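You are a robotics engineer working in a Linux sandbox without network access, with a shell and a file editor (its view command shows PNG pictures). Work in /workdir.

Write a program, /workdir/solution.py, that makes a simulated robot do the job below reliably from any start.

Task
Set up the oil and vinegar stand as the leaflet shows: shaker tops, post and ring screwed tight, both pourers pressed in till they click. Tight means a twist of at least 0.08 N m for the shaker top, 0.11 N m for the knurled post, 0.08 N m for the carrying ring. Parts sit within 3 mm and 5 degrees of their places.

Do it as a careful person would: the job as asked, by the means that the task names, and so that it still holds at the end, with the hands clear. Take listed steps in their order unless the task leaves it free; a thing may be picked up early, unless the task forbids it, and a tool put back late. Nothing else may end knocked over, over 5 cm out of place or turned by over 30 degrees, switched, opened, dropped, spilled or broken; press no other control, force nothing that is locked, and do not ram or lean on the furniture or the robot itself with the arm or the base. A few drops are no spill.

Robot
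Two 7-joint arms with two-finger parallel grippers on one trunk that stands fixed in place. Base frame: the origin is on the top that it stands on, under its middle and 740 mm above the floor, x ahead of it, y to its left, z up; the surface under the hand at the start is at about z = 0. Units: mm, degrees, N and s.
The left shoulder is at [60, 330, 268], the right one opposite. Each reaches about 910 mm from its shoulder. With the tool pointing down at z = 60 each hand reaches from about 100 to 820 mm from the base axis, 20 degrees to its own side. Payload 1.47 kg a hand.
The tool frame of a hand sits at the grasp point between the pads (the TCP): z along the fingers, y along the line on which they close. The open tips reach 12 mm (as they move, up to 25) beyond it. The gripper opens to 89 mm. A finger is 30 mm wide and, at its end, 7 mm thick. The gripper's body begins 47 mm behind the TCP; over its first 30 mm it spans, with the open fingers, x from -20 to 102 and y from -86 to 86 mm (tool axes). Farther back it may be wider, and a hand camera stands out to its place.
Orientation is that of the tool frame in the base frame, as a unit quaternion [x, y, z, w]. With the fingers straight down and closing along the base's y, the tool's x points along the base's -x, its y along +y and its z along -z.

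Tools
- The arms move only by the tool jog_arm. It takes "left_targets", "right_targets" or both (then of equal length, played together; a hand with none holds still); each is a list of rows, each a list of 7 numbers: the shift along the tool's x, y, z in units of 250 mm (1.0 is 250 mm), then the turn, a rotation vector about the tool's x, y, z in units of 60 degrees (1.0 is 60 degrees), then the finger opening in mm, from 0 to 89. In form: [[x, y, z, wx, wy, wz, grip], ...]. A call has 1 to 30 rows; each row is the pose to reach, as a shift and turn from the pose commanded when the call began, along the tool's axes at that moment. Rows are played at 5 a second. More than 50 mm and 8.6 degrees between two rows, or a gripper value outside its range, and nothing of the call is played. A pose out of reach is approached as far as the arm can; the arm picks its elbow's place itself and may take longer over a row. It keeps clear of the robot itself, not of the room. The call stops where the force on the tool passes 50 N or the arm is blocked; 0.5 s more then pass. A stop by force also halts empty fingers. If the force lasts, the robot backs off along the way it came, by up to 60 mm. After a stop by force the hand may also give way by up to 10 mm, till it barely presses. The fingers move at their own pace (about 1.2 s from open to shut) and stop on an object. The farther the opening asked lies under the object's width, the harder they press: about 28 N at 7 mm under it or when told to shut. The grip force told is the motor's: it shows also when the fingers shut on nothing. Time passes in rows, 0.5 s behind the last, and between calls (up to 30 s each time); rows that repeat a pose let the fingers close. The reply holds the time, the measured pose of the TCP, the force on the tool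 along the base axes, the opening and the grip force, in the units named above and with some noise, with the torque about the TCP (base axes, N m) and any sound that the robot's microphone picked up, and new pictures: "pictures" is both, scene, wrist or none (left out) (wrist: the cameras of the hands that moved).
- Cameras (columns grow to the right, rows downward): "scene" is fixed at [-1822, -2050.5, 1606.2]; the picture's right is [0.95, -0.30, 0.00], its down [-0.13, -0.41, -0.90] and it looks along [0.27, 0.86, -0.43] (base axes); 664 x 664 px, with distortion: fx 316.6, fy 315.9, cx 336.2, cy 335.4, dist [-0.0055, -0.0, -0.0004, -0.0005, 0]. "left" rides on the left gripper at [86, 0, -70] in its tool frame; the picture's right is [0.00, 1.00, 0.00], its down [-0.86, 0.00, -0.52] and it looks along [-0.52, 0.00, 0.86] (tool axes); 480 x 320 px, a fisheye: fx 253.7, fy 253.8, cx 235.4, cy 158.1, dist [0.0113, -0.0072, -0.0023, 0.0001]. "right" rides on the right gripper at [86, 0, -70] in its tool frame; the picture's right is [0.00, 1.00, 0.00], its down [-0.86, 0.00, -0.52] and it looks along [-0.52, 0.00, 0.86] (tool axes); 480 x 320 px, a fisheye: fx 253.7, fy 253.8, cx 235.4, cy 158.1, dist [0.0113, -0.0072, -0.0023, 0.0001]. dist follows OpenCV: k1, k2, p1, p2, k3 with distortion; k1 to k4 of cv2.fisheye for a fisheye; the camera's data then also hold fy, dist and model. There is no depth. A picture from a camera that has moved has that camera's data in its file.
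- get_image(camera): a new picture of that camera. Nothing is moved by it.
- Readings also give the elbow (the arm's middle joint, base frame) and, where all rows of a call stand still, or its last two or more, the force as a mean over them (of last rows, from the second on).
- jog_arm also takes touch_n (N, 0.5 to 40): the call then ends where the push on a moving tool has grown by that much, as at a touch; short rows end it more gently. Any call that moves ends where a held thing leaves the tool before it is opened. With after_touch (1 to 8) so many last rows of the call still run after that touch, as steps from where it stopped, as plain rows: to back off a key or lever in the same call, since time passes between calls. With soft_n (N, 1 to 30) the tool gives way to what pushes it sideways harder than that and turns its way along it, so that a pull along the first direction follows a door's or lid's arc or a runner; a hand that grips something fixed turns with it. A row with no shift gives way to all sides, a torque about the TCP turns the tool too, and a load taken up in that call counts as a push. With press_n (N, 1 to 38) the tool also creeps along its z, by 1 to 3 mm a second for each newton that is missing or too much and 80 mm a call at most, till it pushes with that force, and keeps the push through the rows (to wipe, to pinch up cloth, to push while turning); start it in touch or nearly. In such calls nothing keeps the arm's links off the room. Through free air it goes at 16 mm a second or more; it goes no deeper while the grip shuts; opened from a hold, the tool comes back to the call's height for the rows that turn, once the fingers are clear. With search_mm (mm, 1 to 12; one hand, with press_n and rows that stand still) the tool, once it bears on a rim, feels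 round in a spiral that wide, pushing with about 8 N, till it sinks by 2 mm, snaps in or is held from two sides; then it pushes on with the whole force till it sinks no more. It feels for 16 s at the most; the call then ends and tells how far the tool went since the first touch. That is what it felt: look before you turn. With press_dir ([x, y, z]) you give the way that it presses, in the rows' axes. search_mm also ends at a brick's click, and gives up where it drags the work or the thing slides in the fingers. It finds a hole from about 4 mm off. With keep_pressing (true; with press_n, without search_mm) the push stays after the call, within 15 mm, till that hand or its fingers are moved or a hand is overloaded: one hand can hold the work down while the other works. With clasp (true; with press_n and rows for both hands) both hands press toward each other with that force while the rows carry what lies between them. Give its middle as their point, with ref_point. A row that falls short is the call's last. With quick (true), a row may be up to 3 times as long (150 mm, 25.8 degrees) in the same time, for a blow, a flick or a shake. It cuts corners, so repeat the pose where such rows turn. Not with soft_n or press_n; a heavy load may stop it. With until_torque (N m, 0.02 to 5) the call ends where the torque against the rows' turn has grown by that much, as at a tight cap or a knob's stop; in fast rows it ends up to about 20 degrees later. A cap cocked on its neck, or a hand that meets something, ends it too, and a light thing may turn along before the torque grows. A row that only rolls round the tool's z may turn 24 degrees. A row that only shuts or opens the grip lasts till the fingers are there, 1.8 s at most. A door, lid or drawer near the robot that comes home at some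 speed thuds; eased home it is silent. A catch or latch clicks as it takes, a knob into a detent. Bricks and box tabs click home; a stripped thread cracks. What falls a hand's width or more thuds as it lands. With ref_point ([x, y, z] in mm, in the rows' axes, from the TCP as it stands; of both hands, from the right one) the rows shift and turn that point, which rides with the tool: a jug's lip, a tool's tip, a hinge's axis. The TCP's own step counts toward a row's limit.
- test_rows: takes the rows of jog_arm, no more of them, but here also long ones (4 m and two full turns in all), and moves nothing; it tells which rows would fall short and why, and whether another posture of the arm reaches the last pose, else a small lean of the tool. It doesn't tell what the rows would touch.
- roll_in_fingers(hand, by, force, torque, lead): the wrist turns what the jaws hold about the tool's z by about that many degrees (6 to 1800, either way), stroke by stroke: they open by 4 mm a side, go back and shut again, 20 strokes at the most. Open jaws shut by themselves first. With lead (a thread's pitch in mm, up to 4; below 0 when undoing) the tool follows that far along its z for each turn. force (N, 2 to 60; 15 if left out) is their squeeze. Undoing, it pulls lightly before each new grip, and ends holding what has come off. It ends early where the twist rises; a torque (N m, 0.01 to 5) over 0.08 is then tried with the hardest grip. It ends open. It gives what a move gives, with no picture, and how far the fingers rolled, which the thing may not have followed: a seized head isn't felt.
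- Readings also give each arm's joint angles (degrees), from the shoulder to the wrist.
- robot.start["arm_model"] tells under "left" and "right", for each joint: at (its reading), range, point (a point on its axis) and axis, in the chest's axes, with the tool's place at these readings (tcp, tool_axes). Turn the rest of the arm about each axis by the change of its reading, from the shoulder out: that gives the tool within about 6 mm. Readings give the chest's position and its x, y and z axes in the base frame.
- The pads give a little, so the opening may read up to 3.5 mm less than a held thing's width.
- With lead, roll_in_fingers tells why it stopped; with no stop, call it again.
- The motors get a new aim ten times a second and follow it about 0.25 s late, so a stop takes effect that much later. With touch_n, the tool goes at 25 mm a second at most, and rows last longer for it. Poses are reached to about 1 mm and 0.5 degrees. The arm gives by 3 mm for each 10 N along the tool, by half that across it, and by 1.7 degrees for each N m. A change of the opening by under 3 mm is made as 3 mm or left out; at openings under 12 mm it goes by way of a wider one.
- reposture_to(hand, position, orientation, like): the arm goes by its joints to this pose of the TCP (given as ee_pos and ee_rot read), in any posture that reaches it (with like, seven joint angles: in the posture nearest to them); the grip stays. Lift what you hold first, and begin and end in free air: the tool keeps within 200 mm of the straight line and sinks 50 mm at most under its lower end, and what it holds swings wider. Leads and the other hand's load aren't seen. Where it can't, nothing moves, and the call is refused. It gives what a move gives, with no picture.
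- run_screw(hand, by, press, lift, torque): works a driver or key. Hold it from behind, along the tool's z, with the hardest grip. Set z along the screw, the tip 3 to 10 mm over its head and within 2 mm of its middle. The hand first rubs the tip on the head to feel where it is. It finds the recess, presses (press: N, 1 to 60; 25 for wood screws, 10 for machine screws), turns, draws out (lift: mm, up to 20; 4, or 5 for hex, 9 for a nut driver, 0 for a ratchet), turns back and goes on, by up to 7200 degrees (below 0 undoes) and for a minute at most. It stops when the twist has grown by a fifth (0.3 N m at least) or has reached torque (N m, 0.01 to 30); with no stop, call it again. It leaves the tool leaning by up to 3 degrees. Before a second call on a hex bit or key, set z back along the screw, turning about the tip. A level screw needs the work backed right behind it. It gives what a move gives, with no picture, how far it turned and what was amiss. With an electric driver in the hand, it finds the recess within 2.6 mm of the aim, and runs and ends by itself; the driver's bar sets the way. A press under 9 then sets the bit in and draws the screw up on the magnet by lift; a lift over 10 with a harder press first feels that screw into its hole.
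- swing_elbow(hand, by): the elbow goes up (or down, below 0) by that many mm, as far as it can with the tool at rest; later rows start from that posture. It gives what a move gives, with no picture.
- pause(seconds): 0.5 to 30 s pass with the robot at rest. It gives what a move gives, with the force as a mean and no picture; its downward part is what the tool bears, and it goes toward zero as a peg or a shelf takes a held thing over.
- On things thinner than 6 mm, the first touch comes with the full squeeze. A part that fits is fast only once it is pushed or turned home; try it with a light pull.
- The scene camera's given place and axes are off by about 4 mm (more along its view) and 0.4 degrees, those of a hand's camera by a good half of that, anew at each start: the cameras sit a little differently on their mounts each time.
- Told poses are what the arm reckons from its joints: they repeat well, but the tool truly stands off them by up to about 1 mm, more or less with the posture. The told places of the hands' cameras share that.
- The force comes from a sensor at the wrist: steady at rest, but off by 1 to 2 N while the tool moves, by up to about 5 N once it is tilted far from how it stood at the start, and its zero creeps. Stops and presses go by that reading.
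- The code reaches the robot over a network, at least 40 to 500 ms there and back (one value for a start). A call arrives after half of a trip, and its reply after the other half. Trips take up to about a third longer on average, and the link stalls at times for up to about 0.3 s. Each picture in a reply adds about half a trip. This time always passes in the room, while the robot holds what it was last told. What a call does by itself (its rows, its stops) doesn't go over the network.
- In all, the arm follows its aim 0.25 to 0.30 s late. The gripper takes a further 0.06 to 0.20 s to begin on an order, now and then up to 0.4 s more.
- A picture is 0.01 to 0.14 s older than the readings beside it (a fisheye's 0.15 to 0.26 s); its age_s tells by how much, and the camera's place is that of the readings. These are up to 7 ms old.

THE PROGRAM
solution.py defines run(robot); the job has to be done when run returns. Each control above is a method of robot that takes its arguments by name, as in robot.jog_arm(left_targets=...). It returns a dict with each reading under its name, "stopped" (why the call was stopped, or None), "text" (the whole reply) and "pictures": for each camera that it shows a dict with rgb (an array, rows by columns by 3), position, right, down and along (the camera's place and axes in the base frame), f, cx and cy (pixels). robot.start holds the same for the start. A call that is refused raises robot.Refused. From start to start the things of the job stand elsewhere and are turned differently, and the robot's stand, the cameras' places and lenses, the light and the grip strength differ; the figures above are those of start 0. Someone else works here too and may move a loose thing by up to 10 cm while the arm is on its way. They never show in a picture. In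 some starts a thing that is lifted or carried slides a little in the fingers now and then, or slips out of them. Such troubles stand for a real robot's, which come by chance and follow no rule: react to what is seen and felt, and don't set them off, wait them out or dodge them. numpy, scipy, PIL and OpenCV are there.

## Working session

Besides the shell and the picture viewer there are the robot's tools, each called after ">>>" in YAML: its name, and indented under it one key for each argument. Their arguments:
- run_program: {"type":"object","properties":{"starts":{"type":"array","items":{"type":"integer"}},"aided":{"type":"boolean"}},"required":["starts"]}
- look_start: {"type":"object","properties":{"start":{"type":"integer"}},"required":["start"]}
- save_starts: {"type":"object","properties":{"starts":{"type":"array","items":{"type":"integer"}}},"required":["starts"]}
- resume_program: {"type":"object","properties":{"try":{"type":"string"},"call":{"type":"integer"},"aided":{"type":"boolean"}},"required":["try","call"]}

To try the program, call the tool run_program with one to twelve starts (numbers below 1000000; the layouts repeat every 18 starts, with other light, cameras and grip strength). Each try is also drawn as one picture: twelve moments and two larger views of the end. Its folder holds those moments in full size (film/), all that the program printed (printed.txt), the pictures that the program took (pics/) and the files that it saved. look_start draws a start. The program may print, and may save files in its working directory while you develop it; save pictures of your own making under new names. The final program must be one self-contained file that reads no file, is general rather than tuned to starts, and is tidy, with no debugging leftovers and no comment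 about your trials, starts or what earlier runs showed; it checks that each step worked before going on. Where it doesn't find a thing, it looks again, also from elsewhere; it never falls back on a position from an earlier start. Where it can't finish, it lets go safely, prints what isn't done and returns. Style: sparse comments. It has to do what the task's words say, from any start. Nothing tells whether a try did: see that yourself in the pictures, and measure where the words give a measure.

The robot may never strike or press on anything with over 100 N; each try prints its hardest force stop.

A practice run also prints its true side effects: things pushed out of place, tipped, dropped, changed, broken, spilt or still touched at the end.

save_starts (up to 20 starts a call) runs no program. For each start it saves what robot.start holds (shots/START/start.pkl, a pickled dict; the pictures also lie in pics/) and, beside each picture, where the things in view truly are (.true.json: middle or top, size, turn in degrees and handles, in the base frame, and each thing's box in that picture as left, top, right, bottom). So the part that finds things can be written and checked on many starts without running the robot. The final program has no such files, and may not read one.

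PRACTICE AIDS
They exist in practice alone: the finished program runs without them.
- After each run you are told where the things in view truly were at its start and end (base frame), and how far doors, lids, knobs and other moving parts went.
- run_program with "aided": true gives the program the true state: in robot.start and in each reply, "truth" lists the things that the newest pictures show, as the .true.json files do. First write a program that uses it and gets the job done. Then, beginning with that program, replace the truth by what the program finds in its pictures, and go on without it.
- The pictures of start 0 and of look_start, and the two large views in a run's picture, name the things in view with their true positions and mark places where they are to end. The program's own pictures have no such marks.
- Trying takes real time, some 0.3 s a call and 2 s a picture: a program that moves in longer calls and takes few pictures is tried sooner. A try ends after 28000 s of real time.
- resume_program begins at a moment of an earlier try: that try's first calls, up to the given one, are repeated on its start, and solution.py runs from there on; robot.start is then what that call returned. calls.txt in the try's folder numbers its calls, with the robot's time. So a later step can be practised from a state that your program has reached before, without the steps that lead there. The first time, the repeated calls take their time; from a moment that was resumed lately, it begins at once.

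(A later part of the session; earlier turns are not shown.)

>>> run_program:
  starts: [130,131,132,133,134,135]

```text
start 130: the program ran to its end; ended at 755 s after 389 calls; force stops 0; side effects: none; picture: runs/096_start130/film.png
truly, at the start (base frame, mm): salt shaker middle [126.0, -180.0, 29.0], turned -56.0 degrees; pepper shaker middle [248.0, 88.0, 29.0], turned 19.0 degrees; oil bottle middle [264.0, 231.0, 58.0], turned -8.0 degrees; vinegar bottle middle [118.0, 135.0, 58.0], turned -6.0 degrees; shaker top middle [123.0, 3.0, 9.0], turned 1.0 degrees; shaker top middle [512.0, -113.0, 9.0], turned 52.0 degrees; knurled post middle [403.0, -184.0, 75.0], turned -45.0 degrees; carrying ring middle [378.0, -11.0, 7.0], turned 94.0 degrees; pourer middle [368.0, -299.0, 11.0], turned -77.0 degrees; pourer middle [624.0, -311.0, 11.0], turned -46.0 degrees; leaflet middle [550.0, 81.0, 133.0], turned -50.0 degrees; fittings block middle [446.0, -226.0, 10.0], turned -45.0 degrees; marble plinth middle [251.0, -102.0, 20.0], turned -45.0 degrees
truly, at the end (base frame, mm): salt shaker middle [194.0, -96.0, 49.0], turned -46.0 degrees; pepper shaker middle [257.0, -160.0, 49.0], turned 45.0 degrees; oil bottle middle [232.0, -40.0, 78.0], turned -64.0 degrees; vinegar bottle middle [314.0, -122.0, 78.0], turned -4.0 degrees; shaker top middle [257.0, -160.0, 77.0], turned -154.0 degrees; shaker top middle [194.0, -96.0, 77.0], turned 162.0 degrees; knurled post middle [260.0, -94.0, 90.0], turned -66.0 degrees; carrying ring middle [260.0, -94.0, 179.0], turned -44.0 degrees; pourer middle [232.0, -40.0, 151.0], turned 19.0 degrees; pourer middle [314.0, -122.0, 151.0], turned 180.0 degrees; leaflet middle [550.0, 81.0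, 133.0], turned -50.0 degrees
the pourer is not where it was
The stand is set up.

start 131: the program ran to its end; ended at 738 s after 412 calls; force stops 0; side effects: none; picture: runs/096_start131/film.png
truly, at the start (base frame, mm): salt shaker middle [232.0, -69.0, 29.0], turned 56.0 degrees; pepper shaker middle [184.0, 147.0, 29.0], turned -42.0 degrees; oil bottle middle [300.0, 33.0, 58.0], turned 63.0 degrees; vinegar bottle middle [164.0, -44.0, 58.0], turned 142.0 degrees; shaker top middle [504.0, -87.0, 9.0], turned 79.0 degrees; shaker top middle [315.0, -281.0, 9.0], turned -86.0 degrees; knurled post middle [546.0, -206.0, 75.0], turned -29.0 degrees; carrying ring middle [537.0, -409.0, 7.0], turned -136.0 degrees; pourer middle [449.0, -266.0, 11.0], turned -35.0 degrees; pourer middle [683.0, -408.0, 11.0], turned 81.0 degrees; leaflet middle [626.0, 13.0, 133.0], turned -44.0 degrees; marble plinth middle [357.0, -138.0, 20.0], turned -45.0 degrees; fittings block middle [599.0, -235.0, 10.0], turned -29.0 degrees
truly, at the end (base frame, mm): salt shaker middle [300.0, -131.0, 49.0], turned 45.0 degrees; pepper shaker middle [364.0, -195.0, 49.0], turned -46.0 degrees; oil bottle middle [338.0, -75.0, 78.0], turned 28.0 degrees; vinegar bottle middle [420.0, -157.0, 78.0], turned -139.0 degrees; shaker top middle [364.0, -195.0, 77.0], turned -108.0 degrees; shaker top middle [300.0, -131.0, 77.0], turned 134.0 degrees; knurled post middle [366.0, -129.0, 90.0], turned 17.0 degrees; carrying ring middle [366.0, -129.0, 179.0], turned 136.0 degrees; pourer middle [338.0, -75.0, 151.0], turned 92.0 degrees; pourer middle [420.0, -157.0, 151.0], turned -30.0 degrees
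reposture_to was refused: it found no way there; nothing moved
The stand is set up.

start 132: the program ran to its end; ended at 673 s after 392 calls; force stops 0; side effects: none; picture: runs/096_start132/film.png
truly, at the start (base frame, mm): salt shaker middle [97.0, -135.0, 29.0], turned -69.0 degrees; pepper shaker middle [227.0, 134.0, 29.0], turned 38.0 degrees; oil bottle middle [145.0, 26.0, 58.0], turned 18.0 degrees; vinegar bottle middle [372.0, 33.0, 58.0], turned -17.0 degrees; shaker top middle [200.0, -208.0, 9.0], turned -53.0 degrees; shaker top middle [525.0, -121.0, 9.0], turned -27.0 degrees; knurled post middle [427.0, -236.0, 75.0], turned -44.0 degrees; carrying ring middle [371.0, -319.0, 7.0], turned 155.0 degrees; pourer middle [605.0, -236.0, 11.0], turned 30.0 degrees; pourer middle [670.0, -324.0, 11.0], turned 146.0 degrees; marble plinth middle [322.0, -102.0, 20.0], turned -45.0 degrees; leaflet middle [497.0, 158.0, 133.0], turned -48.0 degrees; fittings block middle [470.0, -278.0, 10.0], turned -44.0 degrees
truly, at the end (base frame, mm): salt shaker middle [265.0, -96.0, 49.0], turned -43.0 degrees; pepper shaker middle [328.0, -160.0, 49.0], turned 45.0 degrees; oil bottle middle [301.0, -40.0, 78.0], turned 65.0 degrees; vinegar bottle middle [384.0, -123.0, 78.0], turned -17.0 degrees; shaker top middle [328.0, -160.0, 77.0], turned 167.0 degrees; shaker top middle [265.0, -96.0, 77.0], turned 168.0 degrees; knurled post middle [330.0, -94.0, 90.0], turned -74.0 degrees; carrying ring middle [330.0, -94.0, 179.0], turned -42.0 degrees; pourer middle [384.0, -123.0, 151.0], turned -30.0 degrees; leaflet middle [497.0, 158.0, 133.0], turned -48.0 degrees
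The stand is set up.

start 133: the program ran to its end; ended at 677 s after 407 calls; force stops 0; side effects: none; picture: runs/096_start133/film.png
truly, at the start (base frame, mm): salt shaker middle [92.0, -86.0, 29.0], turned 29.0 degrees; pepper shaker middle [277.0, 121.0, 29.0], turned 132.0 degrees; oil bottle middle [386.0, 30.0, 58.0], turned -44.0 degrees; vinegar bottle middle [52.0, 106.0, 58.0], turned 43.0 degrees; shaker top middle [139.0, -131.0, 9.0], turned 121.0 degrees; shaker top middle [184.0, -194.0, 9.0], turned 24.0 degrees; knurled post middle [394.0, -156.0, 75.0], turned -54.0 degrees; carrying ring middle [527.0, -49.0, 7.0], turned -97.0 degrees; pourer middle [268.0, -263.0, 11.0], turned -170.0 degrees; pourer middle [442.0, -14.0, 11.0], turned -48.0 degrees; fittings block middle [430.0, -204.0, 10.0], turned -54.0 degrees; water glass middle [894.0, -124.0, 45.0], turned -20.0 degrees; leaflet middle [383.0, 239.0, 133.0], turned -42.0 degrees; marble plinth middle [251.0, -32.0, 20.0], turned -45.0 degrees
truly, at the end (base frame, mm): salt shaker middle [194.0, -25.0, 49.0], turned 43.0 degrees; pepper shaker middle [258.0, -89.0, 49.0], turned 133.0 degrees; oil bottle middle [232.0, 30.0, 78.0], turned -54.0 degrees; vinegar bottle middle [314.0, -51.0, 78.0], turned 102.0 degrees; shaker top middle [258.0, -89.0, 77.0], turned -40.0 degrees; shaker top middle [194.0, -25.0, 77.0], turned 178.0 degrees; knurled post middle [260.0, -23.0, 90.0], turned -80.0 degrees; carrying ring middle [260.0, -23.0, 179.0], turned -43.0 degrees; pourer middle [232.0, 30.0, 151.0], turned 165.0 degrees; pourer middle [314.0, -51.0, 151.0], turned -27.0 degrees; leaflet middle [383.0, 239.0, 133.0], turned -42.0 degrees
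The stand is set up.

start 134: the program ran to its end; ended at 707 s after 381 calls; force stops 0; side effects: none; picture: runs/096_start134/film.png
truly, at the start (base frame, mm): salt shaker middle [199.0, 226.0, 29.0], turned 98.0 degrees; pepper shaker middle [171.0, -161.0, 29.0], turned 32.0 degrees; oil bottle middle [77.0, -105.0, 58.0], turned -68.0 degrees; vinegar bottle middle [101.0, 138.0, 58.0], turned 40.0 degrees; shaker top middle [394.0, 13.0, 9.0], turned -156.0 degrees; shaker top middle [544.0, -281.0, 9.0], turned -104.0 degrees; knurled post middle [415.0, -117.0, 75.0], turned -45.0 degrees; carrying ring middle [333.0, -223.0, 7.0], turned -67.0 degrees; pourer middle [485.0, -94.0, 11.0], turned -42.0 degrees; pourer middle [416.0, -201.0, 11.0], turned -37.0 degrees; leaflet middle [545.0, 126.0, 133.0], turned -58.0 degrees; fittings block middle [457.0, -159.0, 10.0], turned -45.0 degrees; marble plinth middle [251.0, -32.0, 20.0], turned -45.0 degrees
truly, at the end (base frame, mm): salt shaker middle [194.0, -25.0, 49.0], turned 135.0 degrees; pepper shaker middle [258.0, -89.0, 49.0], turned 43.0 degrees; oil bottle middle [231.0, 30.0, 78.0], turned 47.0 degrees; vinegar bottle middle [314.0, -51.0, 78.0], turned 96.0 degrees; shaker top middle [258.0, -89.0, 77.0], turned 56.0 degrees; shaker top middle [194.0, -25.0, 77.0], turned 155.0 degrees; knurled post middle [260.0, -23.0, 90.0], turned 0.0 degrees; carrying ring middle [260.0, -23.0, 179.0], turned -44.0 degrees; pourer middle [314.0, -51.0, 151.0], turned -45.0 degrees; pourer middle [231.0, 30.0, 151.0], turned 91.0 degrees; leaflet middle [545.0, 126.0, 133.0], turned -58.0 degrees
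The stand is set up.

start 135: the program ran to its end; ended at 669 s after 389 calls; force stops 0; side effects: none; picture: runs/096_start135/film.png
truly, at the start (base frame, mm): salt shaker middle [285.0, 72.0, 29.0], turned -176.0 degrees; pepper shaker middle [263.0, -248.0, 29.0], turned -161.0 degrees; oil bottle middle [78.0, 80.0, 58.0], turned -126.0 degrees; vinegar bottle middle [439.0, -7.0, 58.0], turned 26.0 degrees; shaker top middle [185.0, -172.0, 9.0], turned -144.0 degrees; shaker top middle [481.0, -475.0, 9.0], turned 1.0 degrees; knurled post middle [509.0, -219.0, 75.0], turned -45.0 degrees; carrying ring middle [413.0, -378.0, 7.0], turned -17.0 degrees; pourer middle [673.0, -133.0, 11.0], turned -68.0 degrees; pourer middle [575.0, -449.0, 11.0], turned -42.0 degrees; fittings block middle [552.0, -262.0, 10.0], turned -45.0 degrees; leaflet middle [532.0, 175.0, 133.0], turned -55.0 degrees; marble plinth middle [357.0, -138.0, 20.0], turned -45.0 degrees
truly, at the end (base frame, mm): salt shaker middle [300.0, -132.0, 49.0], turned 136.0 degrees; pepper shaker middle [364.0, -195.0, 49.0], turned -136.0 degrees; oil bottle middle [338.0, -75.0, 78.0], turned -106.0 degrees; vinegar bottle middle [420.0, -157.0, 78.0], turned 17.0 degrees; shaker top middle [300.0, -132.0, 77.0], turned 51.0 degrees; shaker top middle [364.0, -195.0, 77.0], turned -97.0 degrees; knurled post middle [366.0, -129.0, 90.0], turned -49.0 degrees; carrying ring middle [366.0, -129.0, 179.0], turned -45.0 degrees; pourer middle [420.0, -157.0, 151.0], turned -61.0 degrees; leaflet middle [532.0, 175.0, 133.0], turned -55.0 degrees
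The stand is set up.
```

```bash
cd /workdir && cat dev/final.py dev/allpics.py; python dev/final.py 096; cp /tmp/m.png /tmp/final96.png; ls runs/096_start132/pics | tail -12
```

```text
# final.py RUN : true places in the last views against the seats, and a sheet of the last pictures
exec(open('/workdir/dev/load.py').read())
ims, lab = [], []
for d in sorted(glob.glob(f'/workdir/runs/{sys.argv[1]}*')):
    fs = sorted(glob.glob(d + '/v???.pkl'))
    if fs:
        v = load_view(fs[-1]); T = v.truth; pl = [t for t in T if 'plinth' in t['name']][0]
        P = inv(at(*pl['centre'][:2]) @ rot_z(pl['yaw']))
        want = [('salt', *SQUARE_SEATS[0], 49), ('pepper', *SQUARE_SEATS[1], 49), *[('top', *s, 77) for s in SQUARE_SEATS], ('post', *STUD, 90), ('ring', *STUD, 179), ('oil', *ROUND_SEATS[0], 78), ('vinegar', *ROUND_SEATS[1], 78), *[('pourer', *s, 151) for s in ROUND_SEATS]]
        print(os.path.basename(d), *('%s %.1f/%d' % (k, *min([(length(apply(P, np.array([t['centre']]))[0] - p), t['tilt']) for t in T if k in t['name']], default=(99, 99))) for k, *p in want))
    p = sorted(f for f in glob.glob(d + '/pics/*.png') if 'scene' not in f)[-1]
    ims.append(cv2.imread(p)); lab.append(os.path.basename(d))
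sheet(ims, 3, labels=lab)
exec(open('/workdir/dev/load.py').read())
fs = sorted(f for f in glob.glob(f'/workdir/runs/{sys.argv[1]}/pics/*.png') if 'scene' not in f)[4:]
sheet([cv2.resize(cv2.imread(p), (240, 160), interpolation=cv2.INTER_AREA) for p in fs], 8, labels=[os.path.basename(p) for p in fs])
390_right.json
390_right.png
401_right.json
401_right.png
408_right.json
408_right.png
413_right.json
413_right.png
432_right.json
432_right.png
436_right.json
436_right.png
```

View /tmp/final96.png

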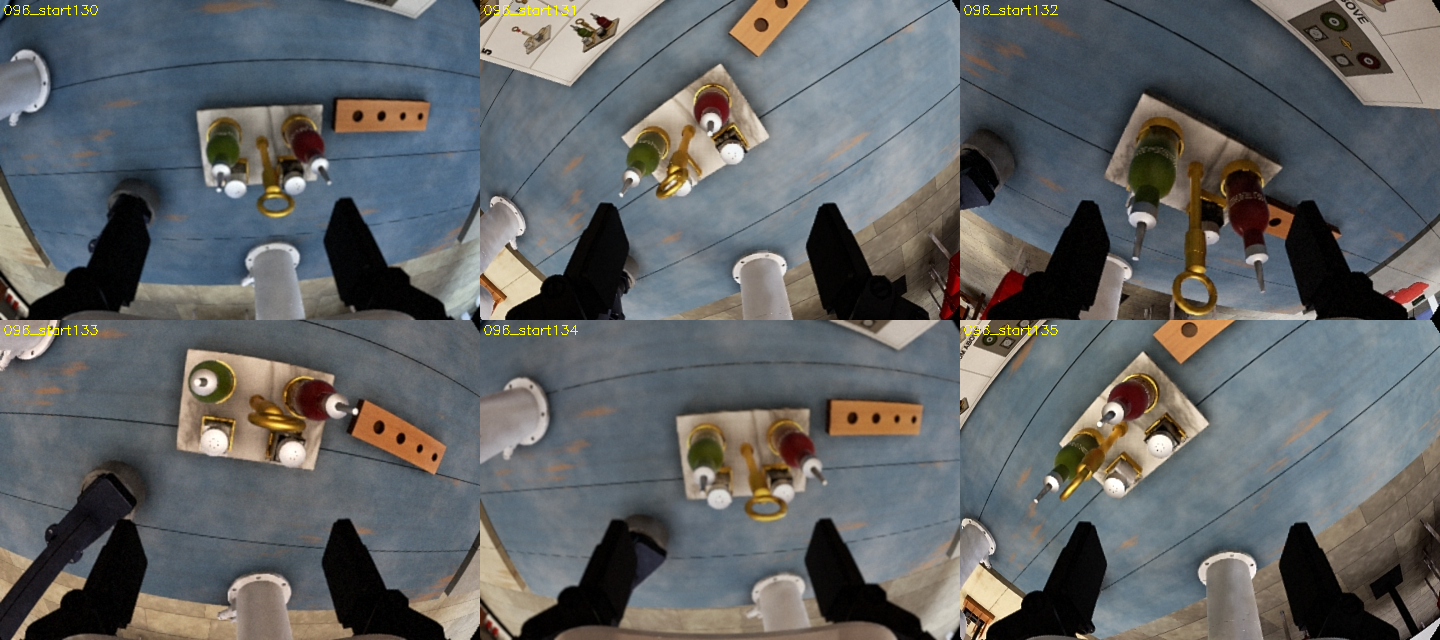

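```bash
cd /workdir && for r in 095_start127 095_start129 096_start130; do python dev/allpics.py $r; cp /tmp/m.png /tmp/a_$r.png; done
```

```text
(no output)
```

View /tmp/a_095_start127.png

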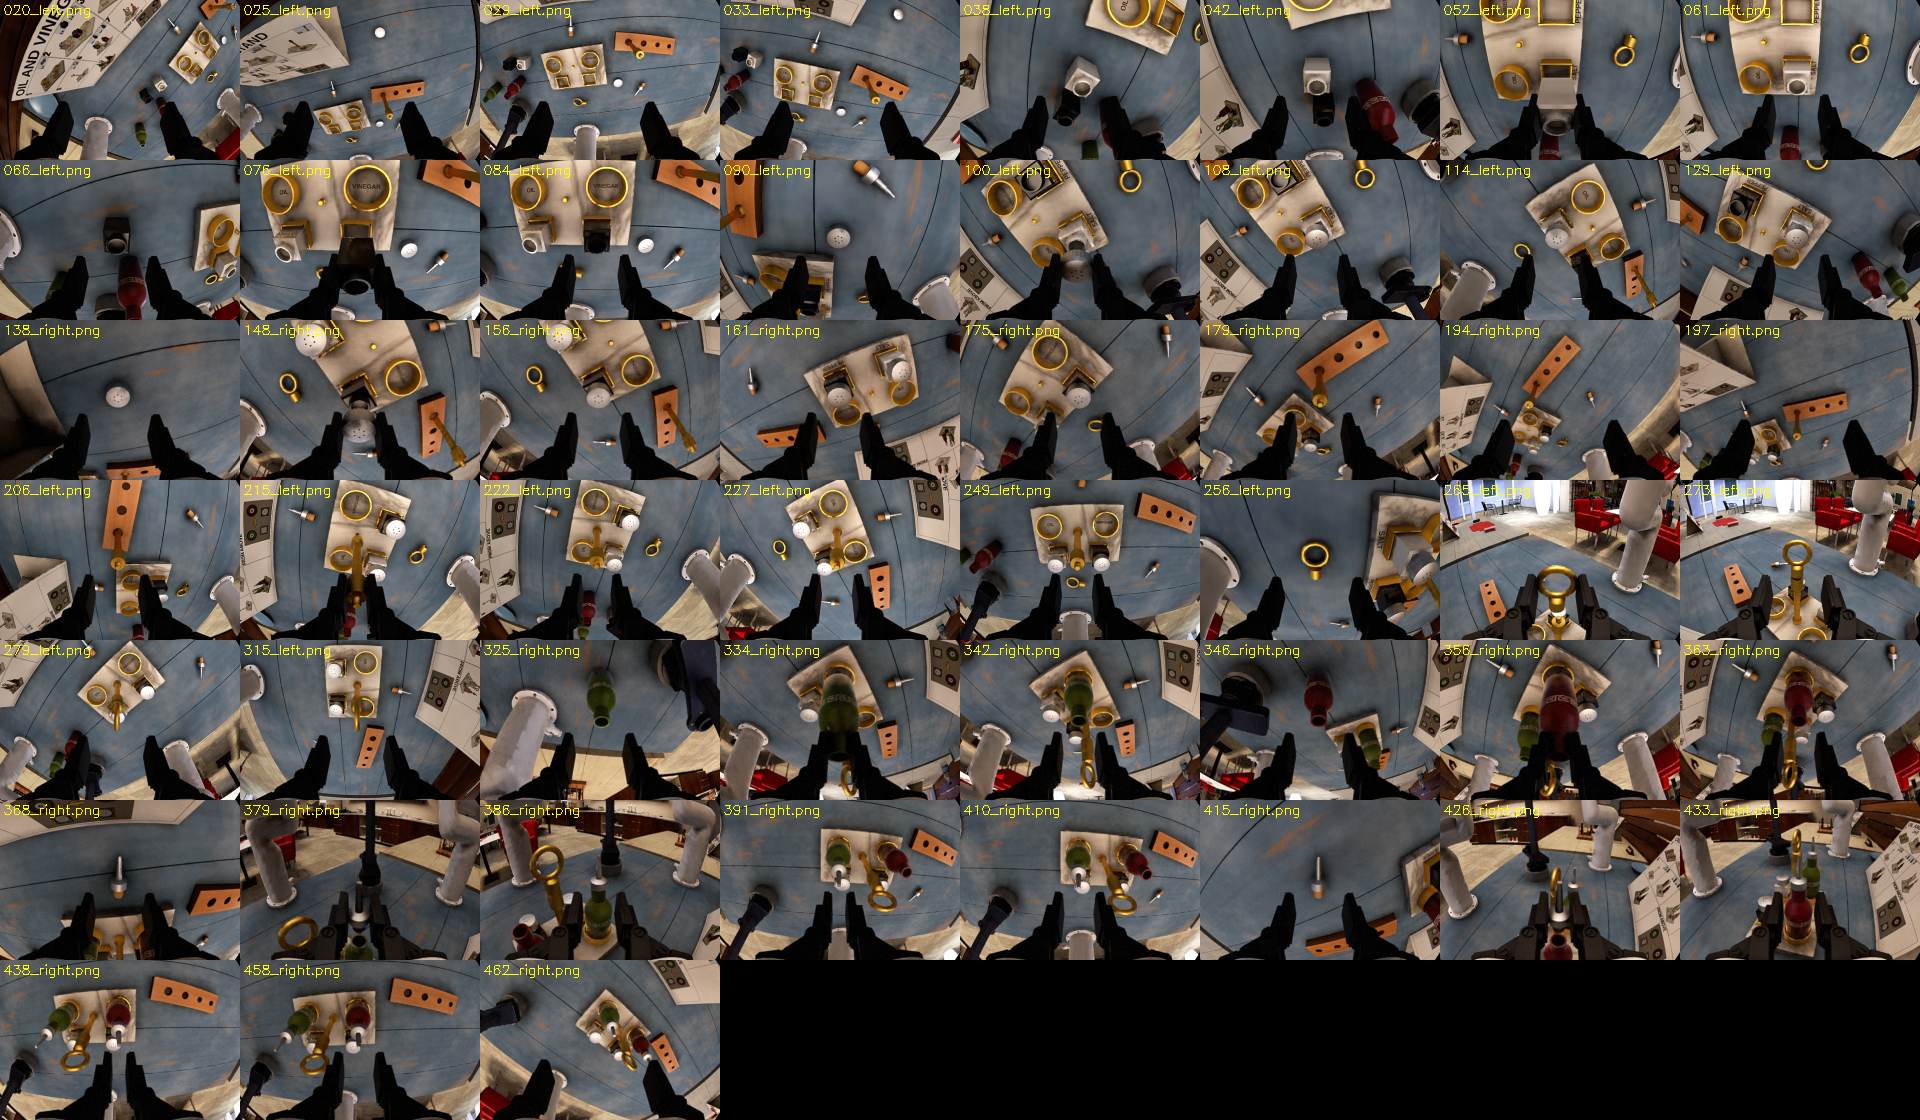

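View /tmp/a_095_start129.png

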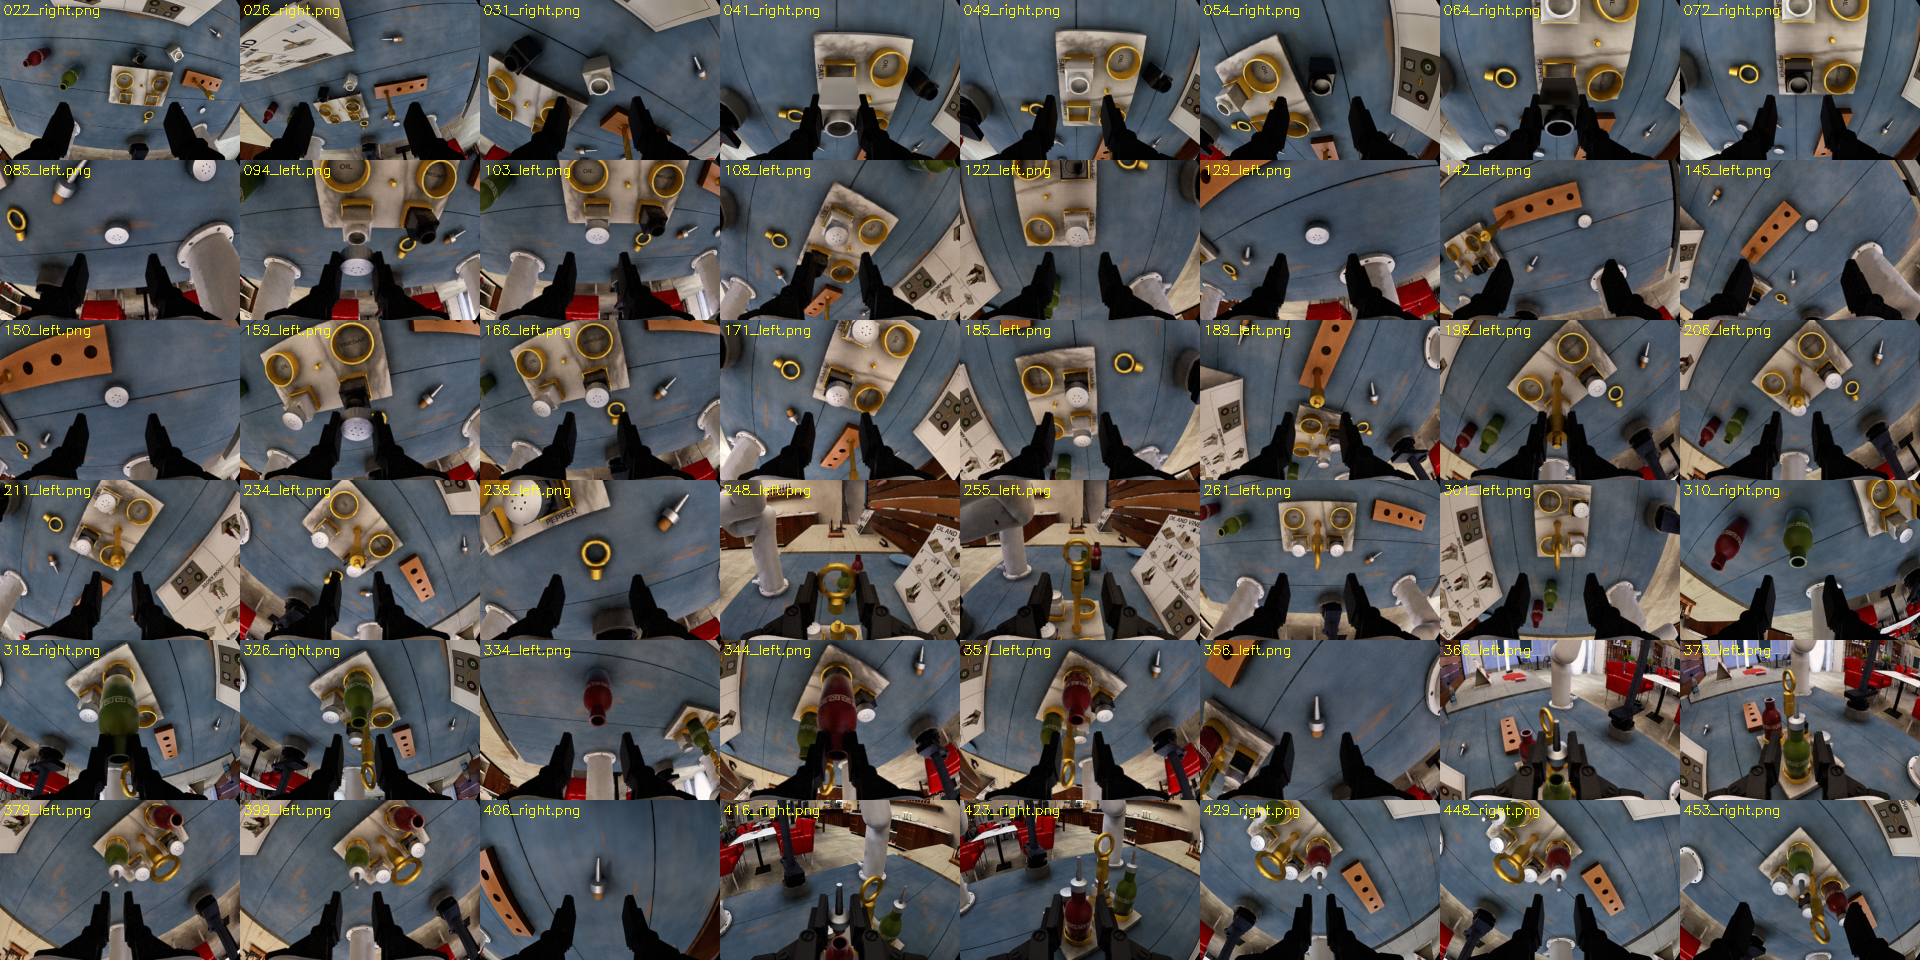

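View /tmp/a_096_start130.png

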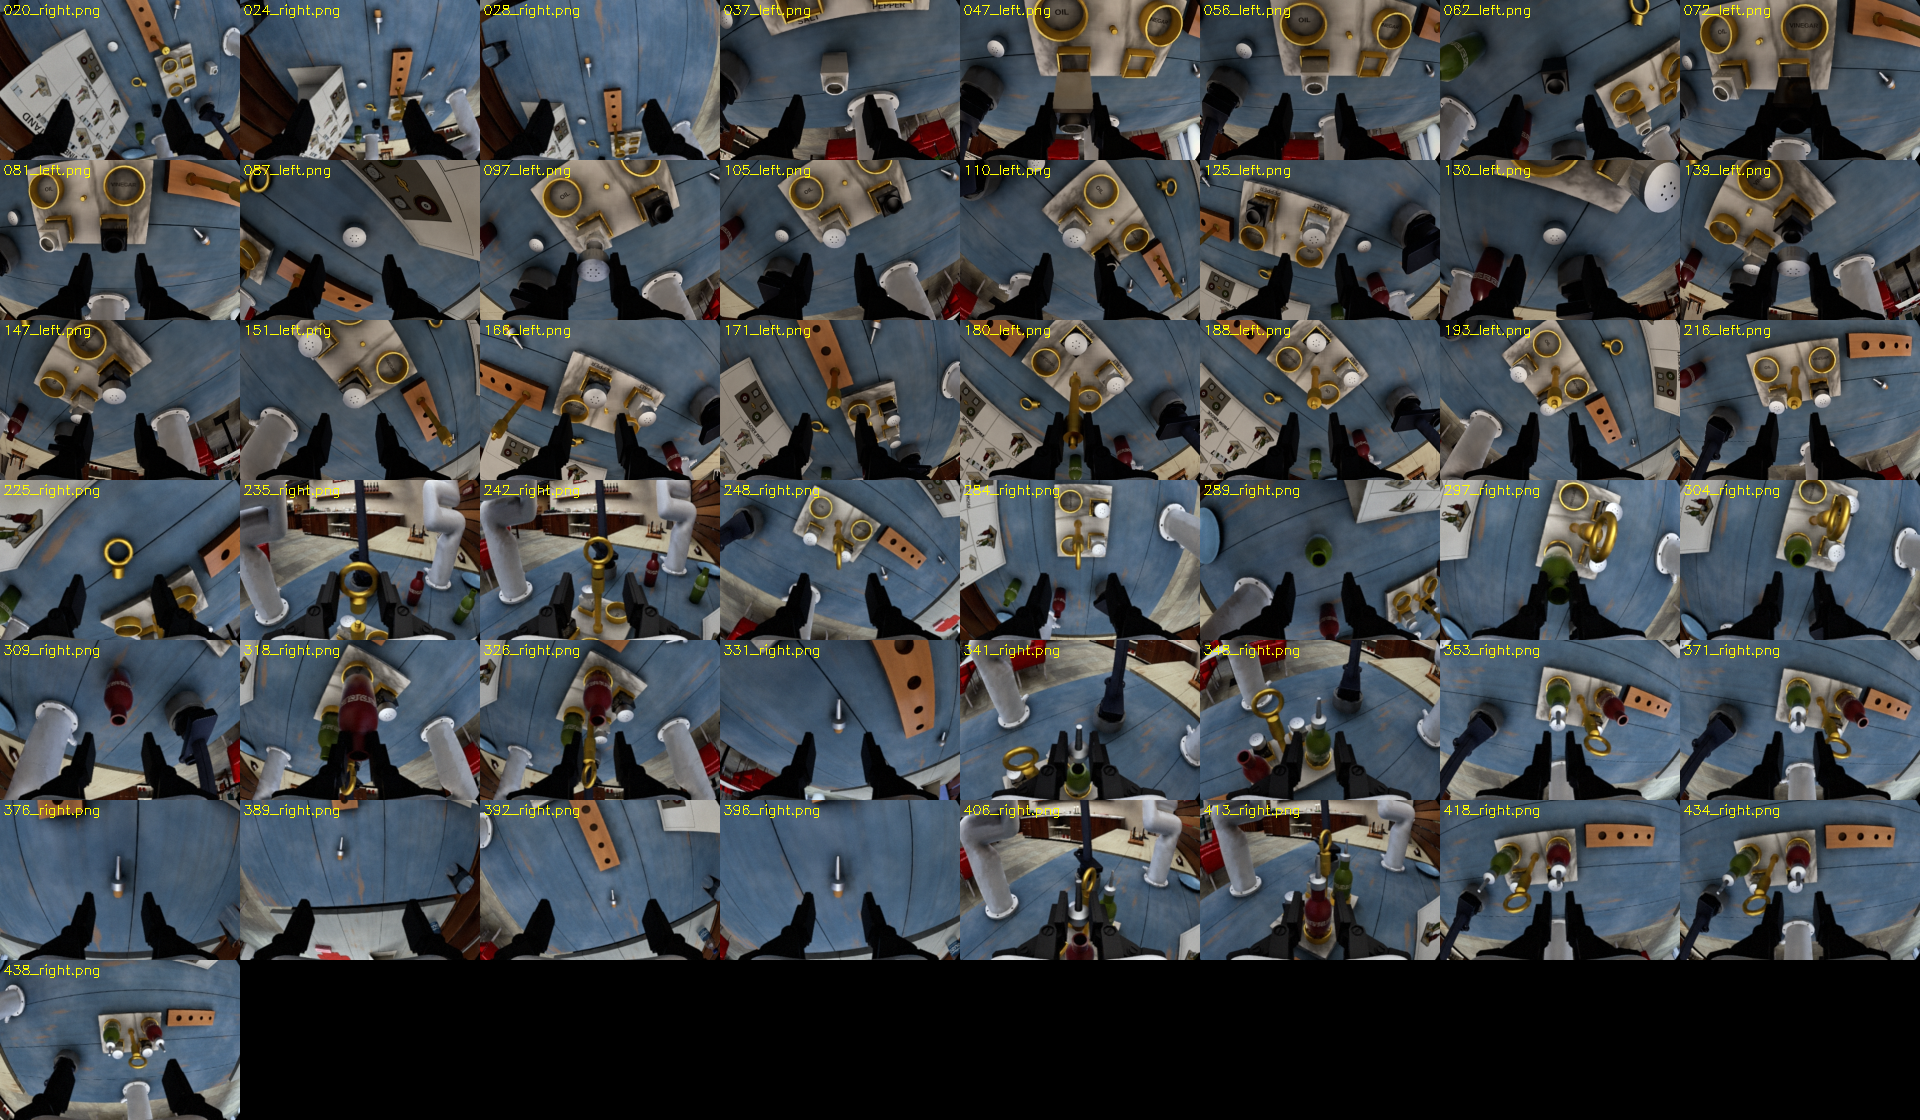

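>>> run_program:
  starts: [136,137,138,139,140,141]

```text
start 136: the program ran to its end; ended at 618 s after 401 calls; force stops 0; side effects: none; picture: runs/097_start136/film.png
truly, at the start (base frame, mm): salt shaker middle [380.0, 238.0, 29.0], turned 57.0 degrees; pepper shaker middle [378.0, 174.0, 29.0], turned -9.0 degrees; oil bottle middle [182.0, 106.0, 58.0], turned -152.0 degrees; vinegar bottle middle [455.0, -26.0, 58.0], turned -63.0 degrees; shaker top middle [183.0, -311.0, 9.0], turned -91.0 degrees; shaker top middle [386.0, -230.0, 9.0], turned 155.0 degrees; knurled post middle [290.0, -259.0, 75.0], turned -86.0 degrees; carrying ring middle [160.0, -128.0, 7.0], turned -135.0 degrees; pourer middle [491.0, -430.0, 11.0], turned 135.0 degrees; pourer middle [438.0, -123.0, 11.0], turned -177.0 degrees; leaflet middle [620.0, -136.0, 133.0], turned -93.0 degrees; fittings block middle [294.0, -319.0, 10.0], turned -86.0 degrees; water glass middle [695.0, -570.0, 45.0], turned -65.0 degrees; marble plinth middle [305.0, -50.0, 20.0], turned -90.0 degrees
truly, at the end (base frame, mm): salt shaker middle [269.0, -5.0, 49.0], turned -1.0 degrees; pepper shaker middle [269.0, -95.0, 49.0], turned 1.0 degrees; oil bottle middle [336.0, 7.0, 78.0], turned -136.0 degrees; vinegar bottle middle [335.0, -108.0, 78.0], turned 175.0 degrees; shaker top middle [269.0, -5.0, 77.0], turned 43.0 degrees; shaker top middle [269.0, -95.0, 77.0], turned -35.0 degrees; knurled post middle [317.0, -50.0, 90.0], turned -68.0 degrees; carrying ring middle [317.0, -50.0, 179.0], turned -87.0 degrees; pourer middle [335.0, -108.0, 151.0], turned -58.0 degrees; pourer middle [336.0, 7.0, 151.0], turned 27.0 degrees
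The stand is set up.

start 137: the program ran to its end; ended at 742 s after 502 calls; force stops 0; side effects: none; picture: runs/097_start137/film.png
truly, at the start (base frame, mm): salt shaker middle [127.0, 136.0, 29.0], turned 157.0 degrees; pepper shaker middle [72.0, 63.0, 29.0], turned -20.0 degrees; oil bottle middle [79.0, -131.0, 58.0], turned 11.0 degrees; vinegar bottle middle [159.0, 243.0, 58.0], turned 97.0 degrees; shaker top middle [523.0, -286.0, 9.0], turned 39.0 degrees; shaker top middle [282.0, -245.0, 9.0], turned -124.0 degrees; knurled post middle [403.0, -113.0, 75.0], turned -45.0 degrees; carrying ring middle [182.0, -162.0, 7.0], turned 18.0 degrees; pourer middle [393.0, -319.0, 11.0], turned -139.0 degrees; pourer middle [317.0, 66.0, 11.0], turned -91.0 degrees; leaflet middle [541.0, 104.0, 133.0], turned -43.0 degrees; fittings block middle [446.0, -155.0, 10.0], turned -45.0 degrees; marble plinth middle [251.0, -32.0, 20.0], turned -45.0 degrees
truly, at the end (base frame, mm): salt shaker middle [193.0, -22.0, 49.0], turned 138.0 degrees; pepper shaker middle [261.0, -82.0, 49.0], turned -42.0 degrees; oil bottle middle [228.0, 36.0, 78.0], turned 42.0 degrees; vinegar bottle middle [315.0, -41.0, 78.0], turned 108.0 degrees; shaker top middle [193.0, -22.0, 77.0], turned -129.0 degrees; shaker top middle [261.0, -82.0, 77.0], turned 142.0 degrees; knurled post middle [259.0, -16.0, 90.0], turned -54.0 degrees; carrying ring middle [259.0, -16.0, 179.0], turned -40.0 degrees; pourer middle [315.0, -41.0, 151.0], turned -12.0 degrees; pourer middle [228.0, 36.0, 151.0], turned -144.0 degrees
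the shaker top is not where it was
the shaker top is not where it was
the knurled post does not go in
The stand is set up.

start 138: the program ran to its end; ended at 620 s after 394 calls; force stops 0; side effects: none; picture: runs/097_start138/film.png
truly, at the start (base frame, mm): salt shaker middle [267.0, -314.0, 29.0], turned -101.0 degrees; pepper shaker middle [196.0, 253.0, 29.0], turned 16.0 degrees; oil bottle middle [166.0, -34.0, 58.0], turned -40.0 degrees; vinegar bottle middle [207.0, 112.0, 58.0], turned -10.0 degrees; shaker top middle [696.0, -230.0, 9.0], turned -12.0 degrees; shaker top middle [348.0, -350.0, 9.0], turned -36.0 degrees; knurled post middle [478.0, -174.0, 75.0], turned -47.0 degrees; carrying ring middle [446.0, -424.0, 7.0], turned 39.0 degrees; pourer middle [428.0, -241.0, 11.0], turned -156.0 degrees; pourer middle [514.0, -83.0, 11.0], turned 105.0 degrees; leaflet middle [524.0, 125.0, 133.0], turned -47.0 degrees; marble plinth middle [322.0, -103.0, 20.0], turned -45.0 degrees; fittings block middle [519.0, -218.0, 10.0], turned -47.0 degrees
truly, at the end (base frame, mm): salt shaker middle [265.0, -95.0, 49.0], turned -136.0 degrees; pepper shaker middle [328.0, -159.0, 49.0], turned 46.0 degrees; oil bottle middle [302.0, -40.0, 78.0], turned -55.0 degrees; vinegar bottle middle [384.0, -122.0, 78.0], turned 57.0 degrees; shaker top middle [328.0, -159.0, 77.0], turned 129.0 degrees; shaker top middle [265.0, -95.0, 77.0], turned 82.0 degrees; knurled post middle [330.0, -94.0, 90.0], turned -41.0 degrees; carrying ring middle [330.0, -94.0, 179.0], turned -46.0 degrees; pourer middle [384.0, -122.0, 151.0], turned -29.0 degrees; pourer middle [302.0, -40.0, 151.0], turned 77.0 degrees; leaflet middle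 [524.0, 125.0, 133.0], turned -47.0 degrees
no free way for the right arm
The stand is set up.

start 139: the program ran to its end; ended at 780 s after 410 calls; force stops 0; side effects: none; picture: runs/097_start139/film.png
truly, at the start (base frame, mm): salt shaker middle [71.0, -115.0, 29.0], turned -7.0 degrees; pepper shaker middle [142.0, 210.0, 29.0], turned 162.0 degrees; oil bottle middle [262.0, 123.0, 58.0], turned 99.0 degrees; shaker top middle [250.0, -260.0, 9.0], turned 142.0 degrees; shaker top middle [442.0, -91.0, 9.0], turned 167.0 degrees; knurled post middle [368.0, -148.0, 75.0], turned -45.0 degrees; carrying ring middle [305.0, 17.0, 7.0], turned -70.0 degrees; pourer middle [497.0, -317.0, 11.0], turned -149.0 degrees; pourer middle [526.0, -223.0, 11.0], turned -51.0 degrees; leaflet middle [459.0, 169.0, 133.0], turned -48.0 degrees; fittings block middle [410.0, -191.0, 10.0], turned -45.0 degrees; water glass middle [859.0, -159.0, 45.0], turned -20.0 degrees; marble plinth middle [216.0, -67.0, 20.0], turned -45.0 degrees
truly, at the end (base frame, mm): salt shaker middle [158.0, -61.0, 49.0], turned 46.0 degrees; pepper shaker middle [222.0, -124.0, 49.0], turned -134.0 degrees; oil bottle middle [196.0, -4.0, 78.0], turned -127.0 degrees; vinegar bottle middle [278.0, -87.0, 78.0], turned 149.0 degrees; shaker top middle [222.0, -124.0, 77.0], turned -36.0 degrees; shaker top middle [158.0, -61.0, 77.0], turned -74.0 degrees; knurled post middle [224.0, -59.0, 90.0], turned -65.0 degrees; carrying ring middle [224.0, -59.0, 179.0], turned -47.0 degrees; leaflet middle [459.0, 169.0, 133.0], turned -48.0 degrees
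The stand is set up.

start 140: the program ran to its end; ended at 769 s after 412 calls; force stops 0; side effects: none; picture: runs/097_start140/film.png
truly, at the start (base frame, mm): salt shaker middle [107.0, 3.0, 29.0], turned -96.0 degrees; pepper shaker middle [185.0, -148.0, 29.0], turned 60.0 degrees; oil bottle middle [340.0, 135.0, 58.0], turned 91.0 degrees; vinegar bottle middle [214.0, -40.0, 58.0], turned 88.0 degrees; shaker top middle [343.0, -356.0, 9.0], turned 94.0 degrees; shaker top middle [711.0, -308.0, 9.0], turned 141.0 degrees; knurled post middle [530.0, -285.0, 75.0], turned -42.0 degrees; carrying ring middle [489.0, -313.0, 7.0], turned 35.0 degrees; pourer middle [401.0, -459.0, 11.0], turned 62.0 degrees; pourer middle [657.0, -461.0, 11.0], turned -128.0 degrees; marble plinth middle [392.0, -173.0, 20.0], turned -45.0 degrees; leaflet middle [692.0, -7.0, 133.0], turned -38.0 degrees; fittings block middle [574.0, -326.0, 10.0], turned -42.0 degrees
truly, at the end (base frame, mm): salt shaker middle [335.0, -167.0, 49.0], turned -44.0 degrees; pepper shaker middle [399.0, -230.0, 49.0], turned 45.0 degrees; oil bottle middle [373.0, -111.0, 78.0], turned 58.0 degrees; vinegar bottle middle [455.0, -193.0, 78.0], turned 19.0 degrees; shaker top middle [335.0, -167.0, 77.0], turned -40.0 degrees; shaker top middle [399.0, -230.0, 77.0], turned 29.0 degrees; knurled post middle [401.0, -165.0, 90.0], turned -37.0 degrees; carrying ring middle [401.0, -165.0, 179.0], turned 133.0 degrees; pourer middle [373.0, -111.0, 151.0], turned 104.0 degrees; pourer middle [455.0, -193.0, 151.0], turned 80.0 degrees
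The stand is set up.

start 141: the program ran to its end; ended at 1079 s after 586 calls; force stops 0; side effects: none; picture: runs/097_start141/film.png
truly, at the start (base frame, mm): salt shaker middle [278.0, 133.0, 29.0], turned -73.0 degrees; pepper shaker middle [100.0, 32.0, 29.0], turned 1.0 degrees; oil bottle middle [425.0, 17.0, 58.0], turned 117.0 degrees; vinegar bottle middle [218.0, 215.0, 58.0], turned 102.0 degrees; shaker top middle [459.0, -298.0, 9.0], turned 122.0 degrees; shaker top middle [349.0, -181.0, 9.0], turned 13.0 degrees; knurled post middle [395.0, -121.0, 75.0], turned -43.0 degrees; carrying ring middle [617.0, -215.0, 7.0], turned -145.0 degrees; pourer middle [92.0, -199.0, 11.0], turned -120.0 degrees; pourer middle [534.0, -127.0, 11.0], turned -5.0 degrees; leaflet middle [435.0, 273.0, 133.0], turned -56.0 degrees; fittings block middle [439.0, -161.0, 10.0], turned -43.0 degrees; marble plinth middle [251.0, -32.0, 20.0], turned -45.0 degrees
truly, at the end (base frame, mm): salt shaker middle [194.0, -26.0, 49.0], turned -46.0 degrees; pepper shaker middle [257.0, -89.0, 49.0], turned 46.0 degrees; oil bottle middle [231.0, 31.0, 78.0], turned 107.0 degrees; vinegar bottle middle [313.0, -51.0, 78.0], turned 147.0 degrees; shaker top middle [257.0, -89.0, 77.0], turned 1.0 degrees; shaker top middle [194.0, -26.0, 77.0], turned 149.0 degrees; knurled post middle [260.0, -23.0, 90.0], turned -55.0 degrees; carrying ring middle [260.0, -23.0, 179.0], turned 135.0 degrees; pourer middle [313.0, -51.0, 151.0], turned -120.0 degrees; leaflet middle [435.0, 273.0, 133.0], turned -56.0 degrees
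stopped (right hand): the held thing left the tool; the commanded pose is now the measured one
stopped (right hand): the held thing left the tool; the commanded pose is now the measured one
no way to take hold of the carrying ring where it lay
stopped in row 5 (right hand): the held thing left the tool; the commanded pose is now the measured one
stopped (left hand): the held thing left the tool; the commanded pose is now the measured one
stopped in row 5 (left hand): the held thing left the tool; the commanded pose is now the measured one
stopped (left hand): the held thing left the tool; the commanded pose is now the measured one
The stand is set up.
```

```bash
cd /workdir && python dev/final.py 097; cp /tmp/m.png /tmp/final97.png; for r in 097_start137 097_start141; do python dev/allpics.py $r; cp /tmp/m.png /tmp/a_$r.png; done
```

```text
(no output)
```

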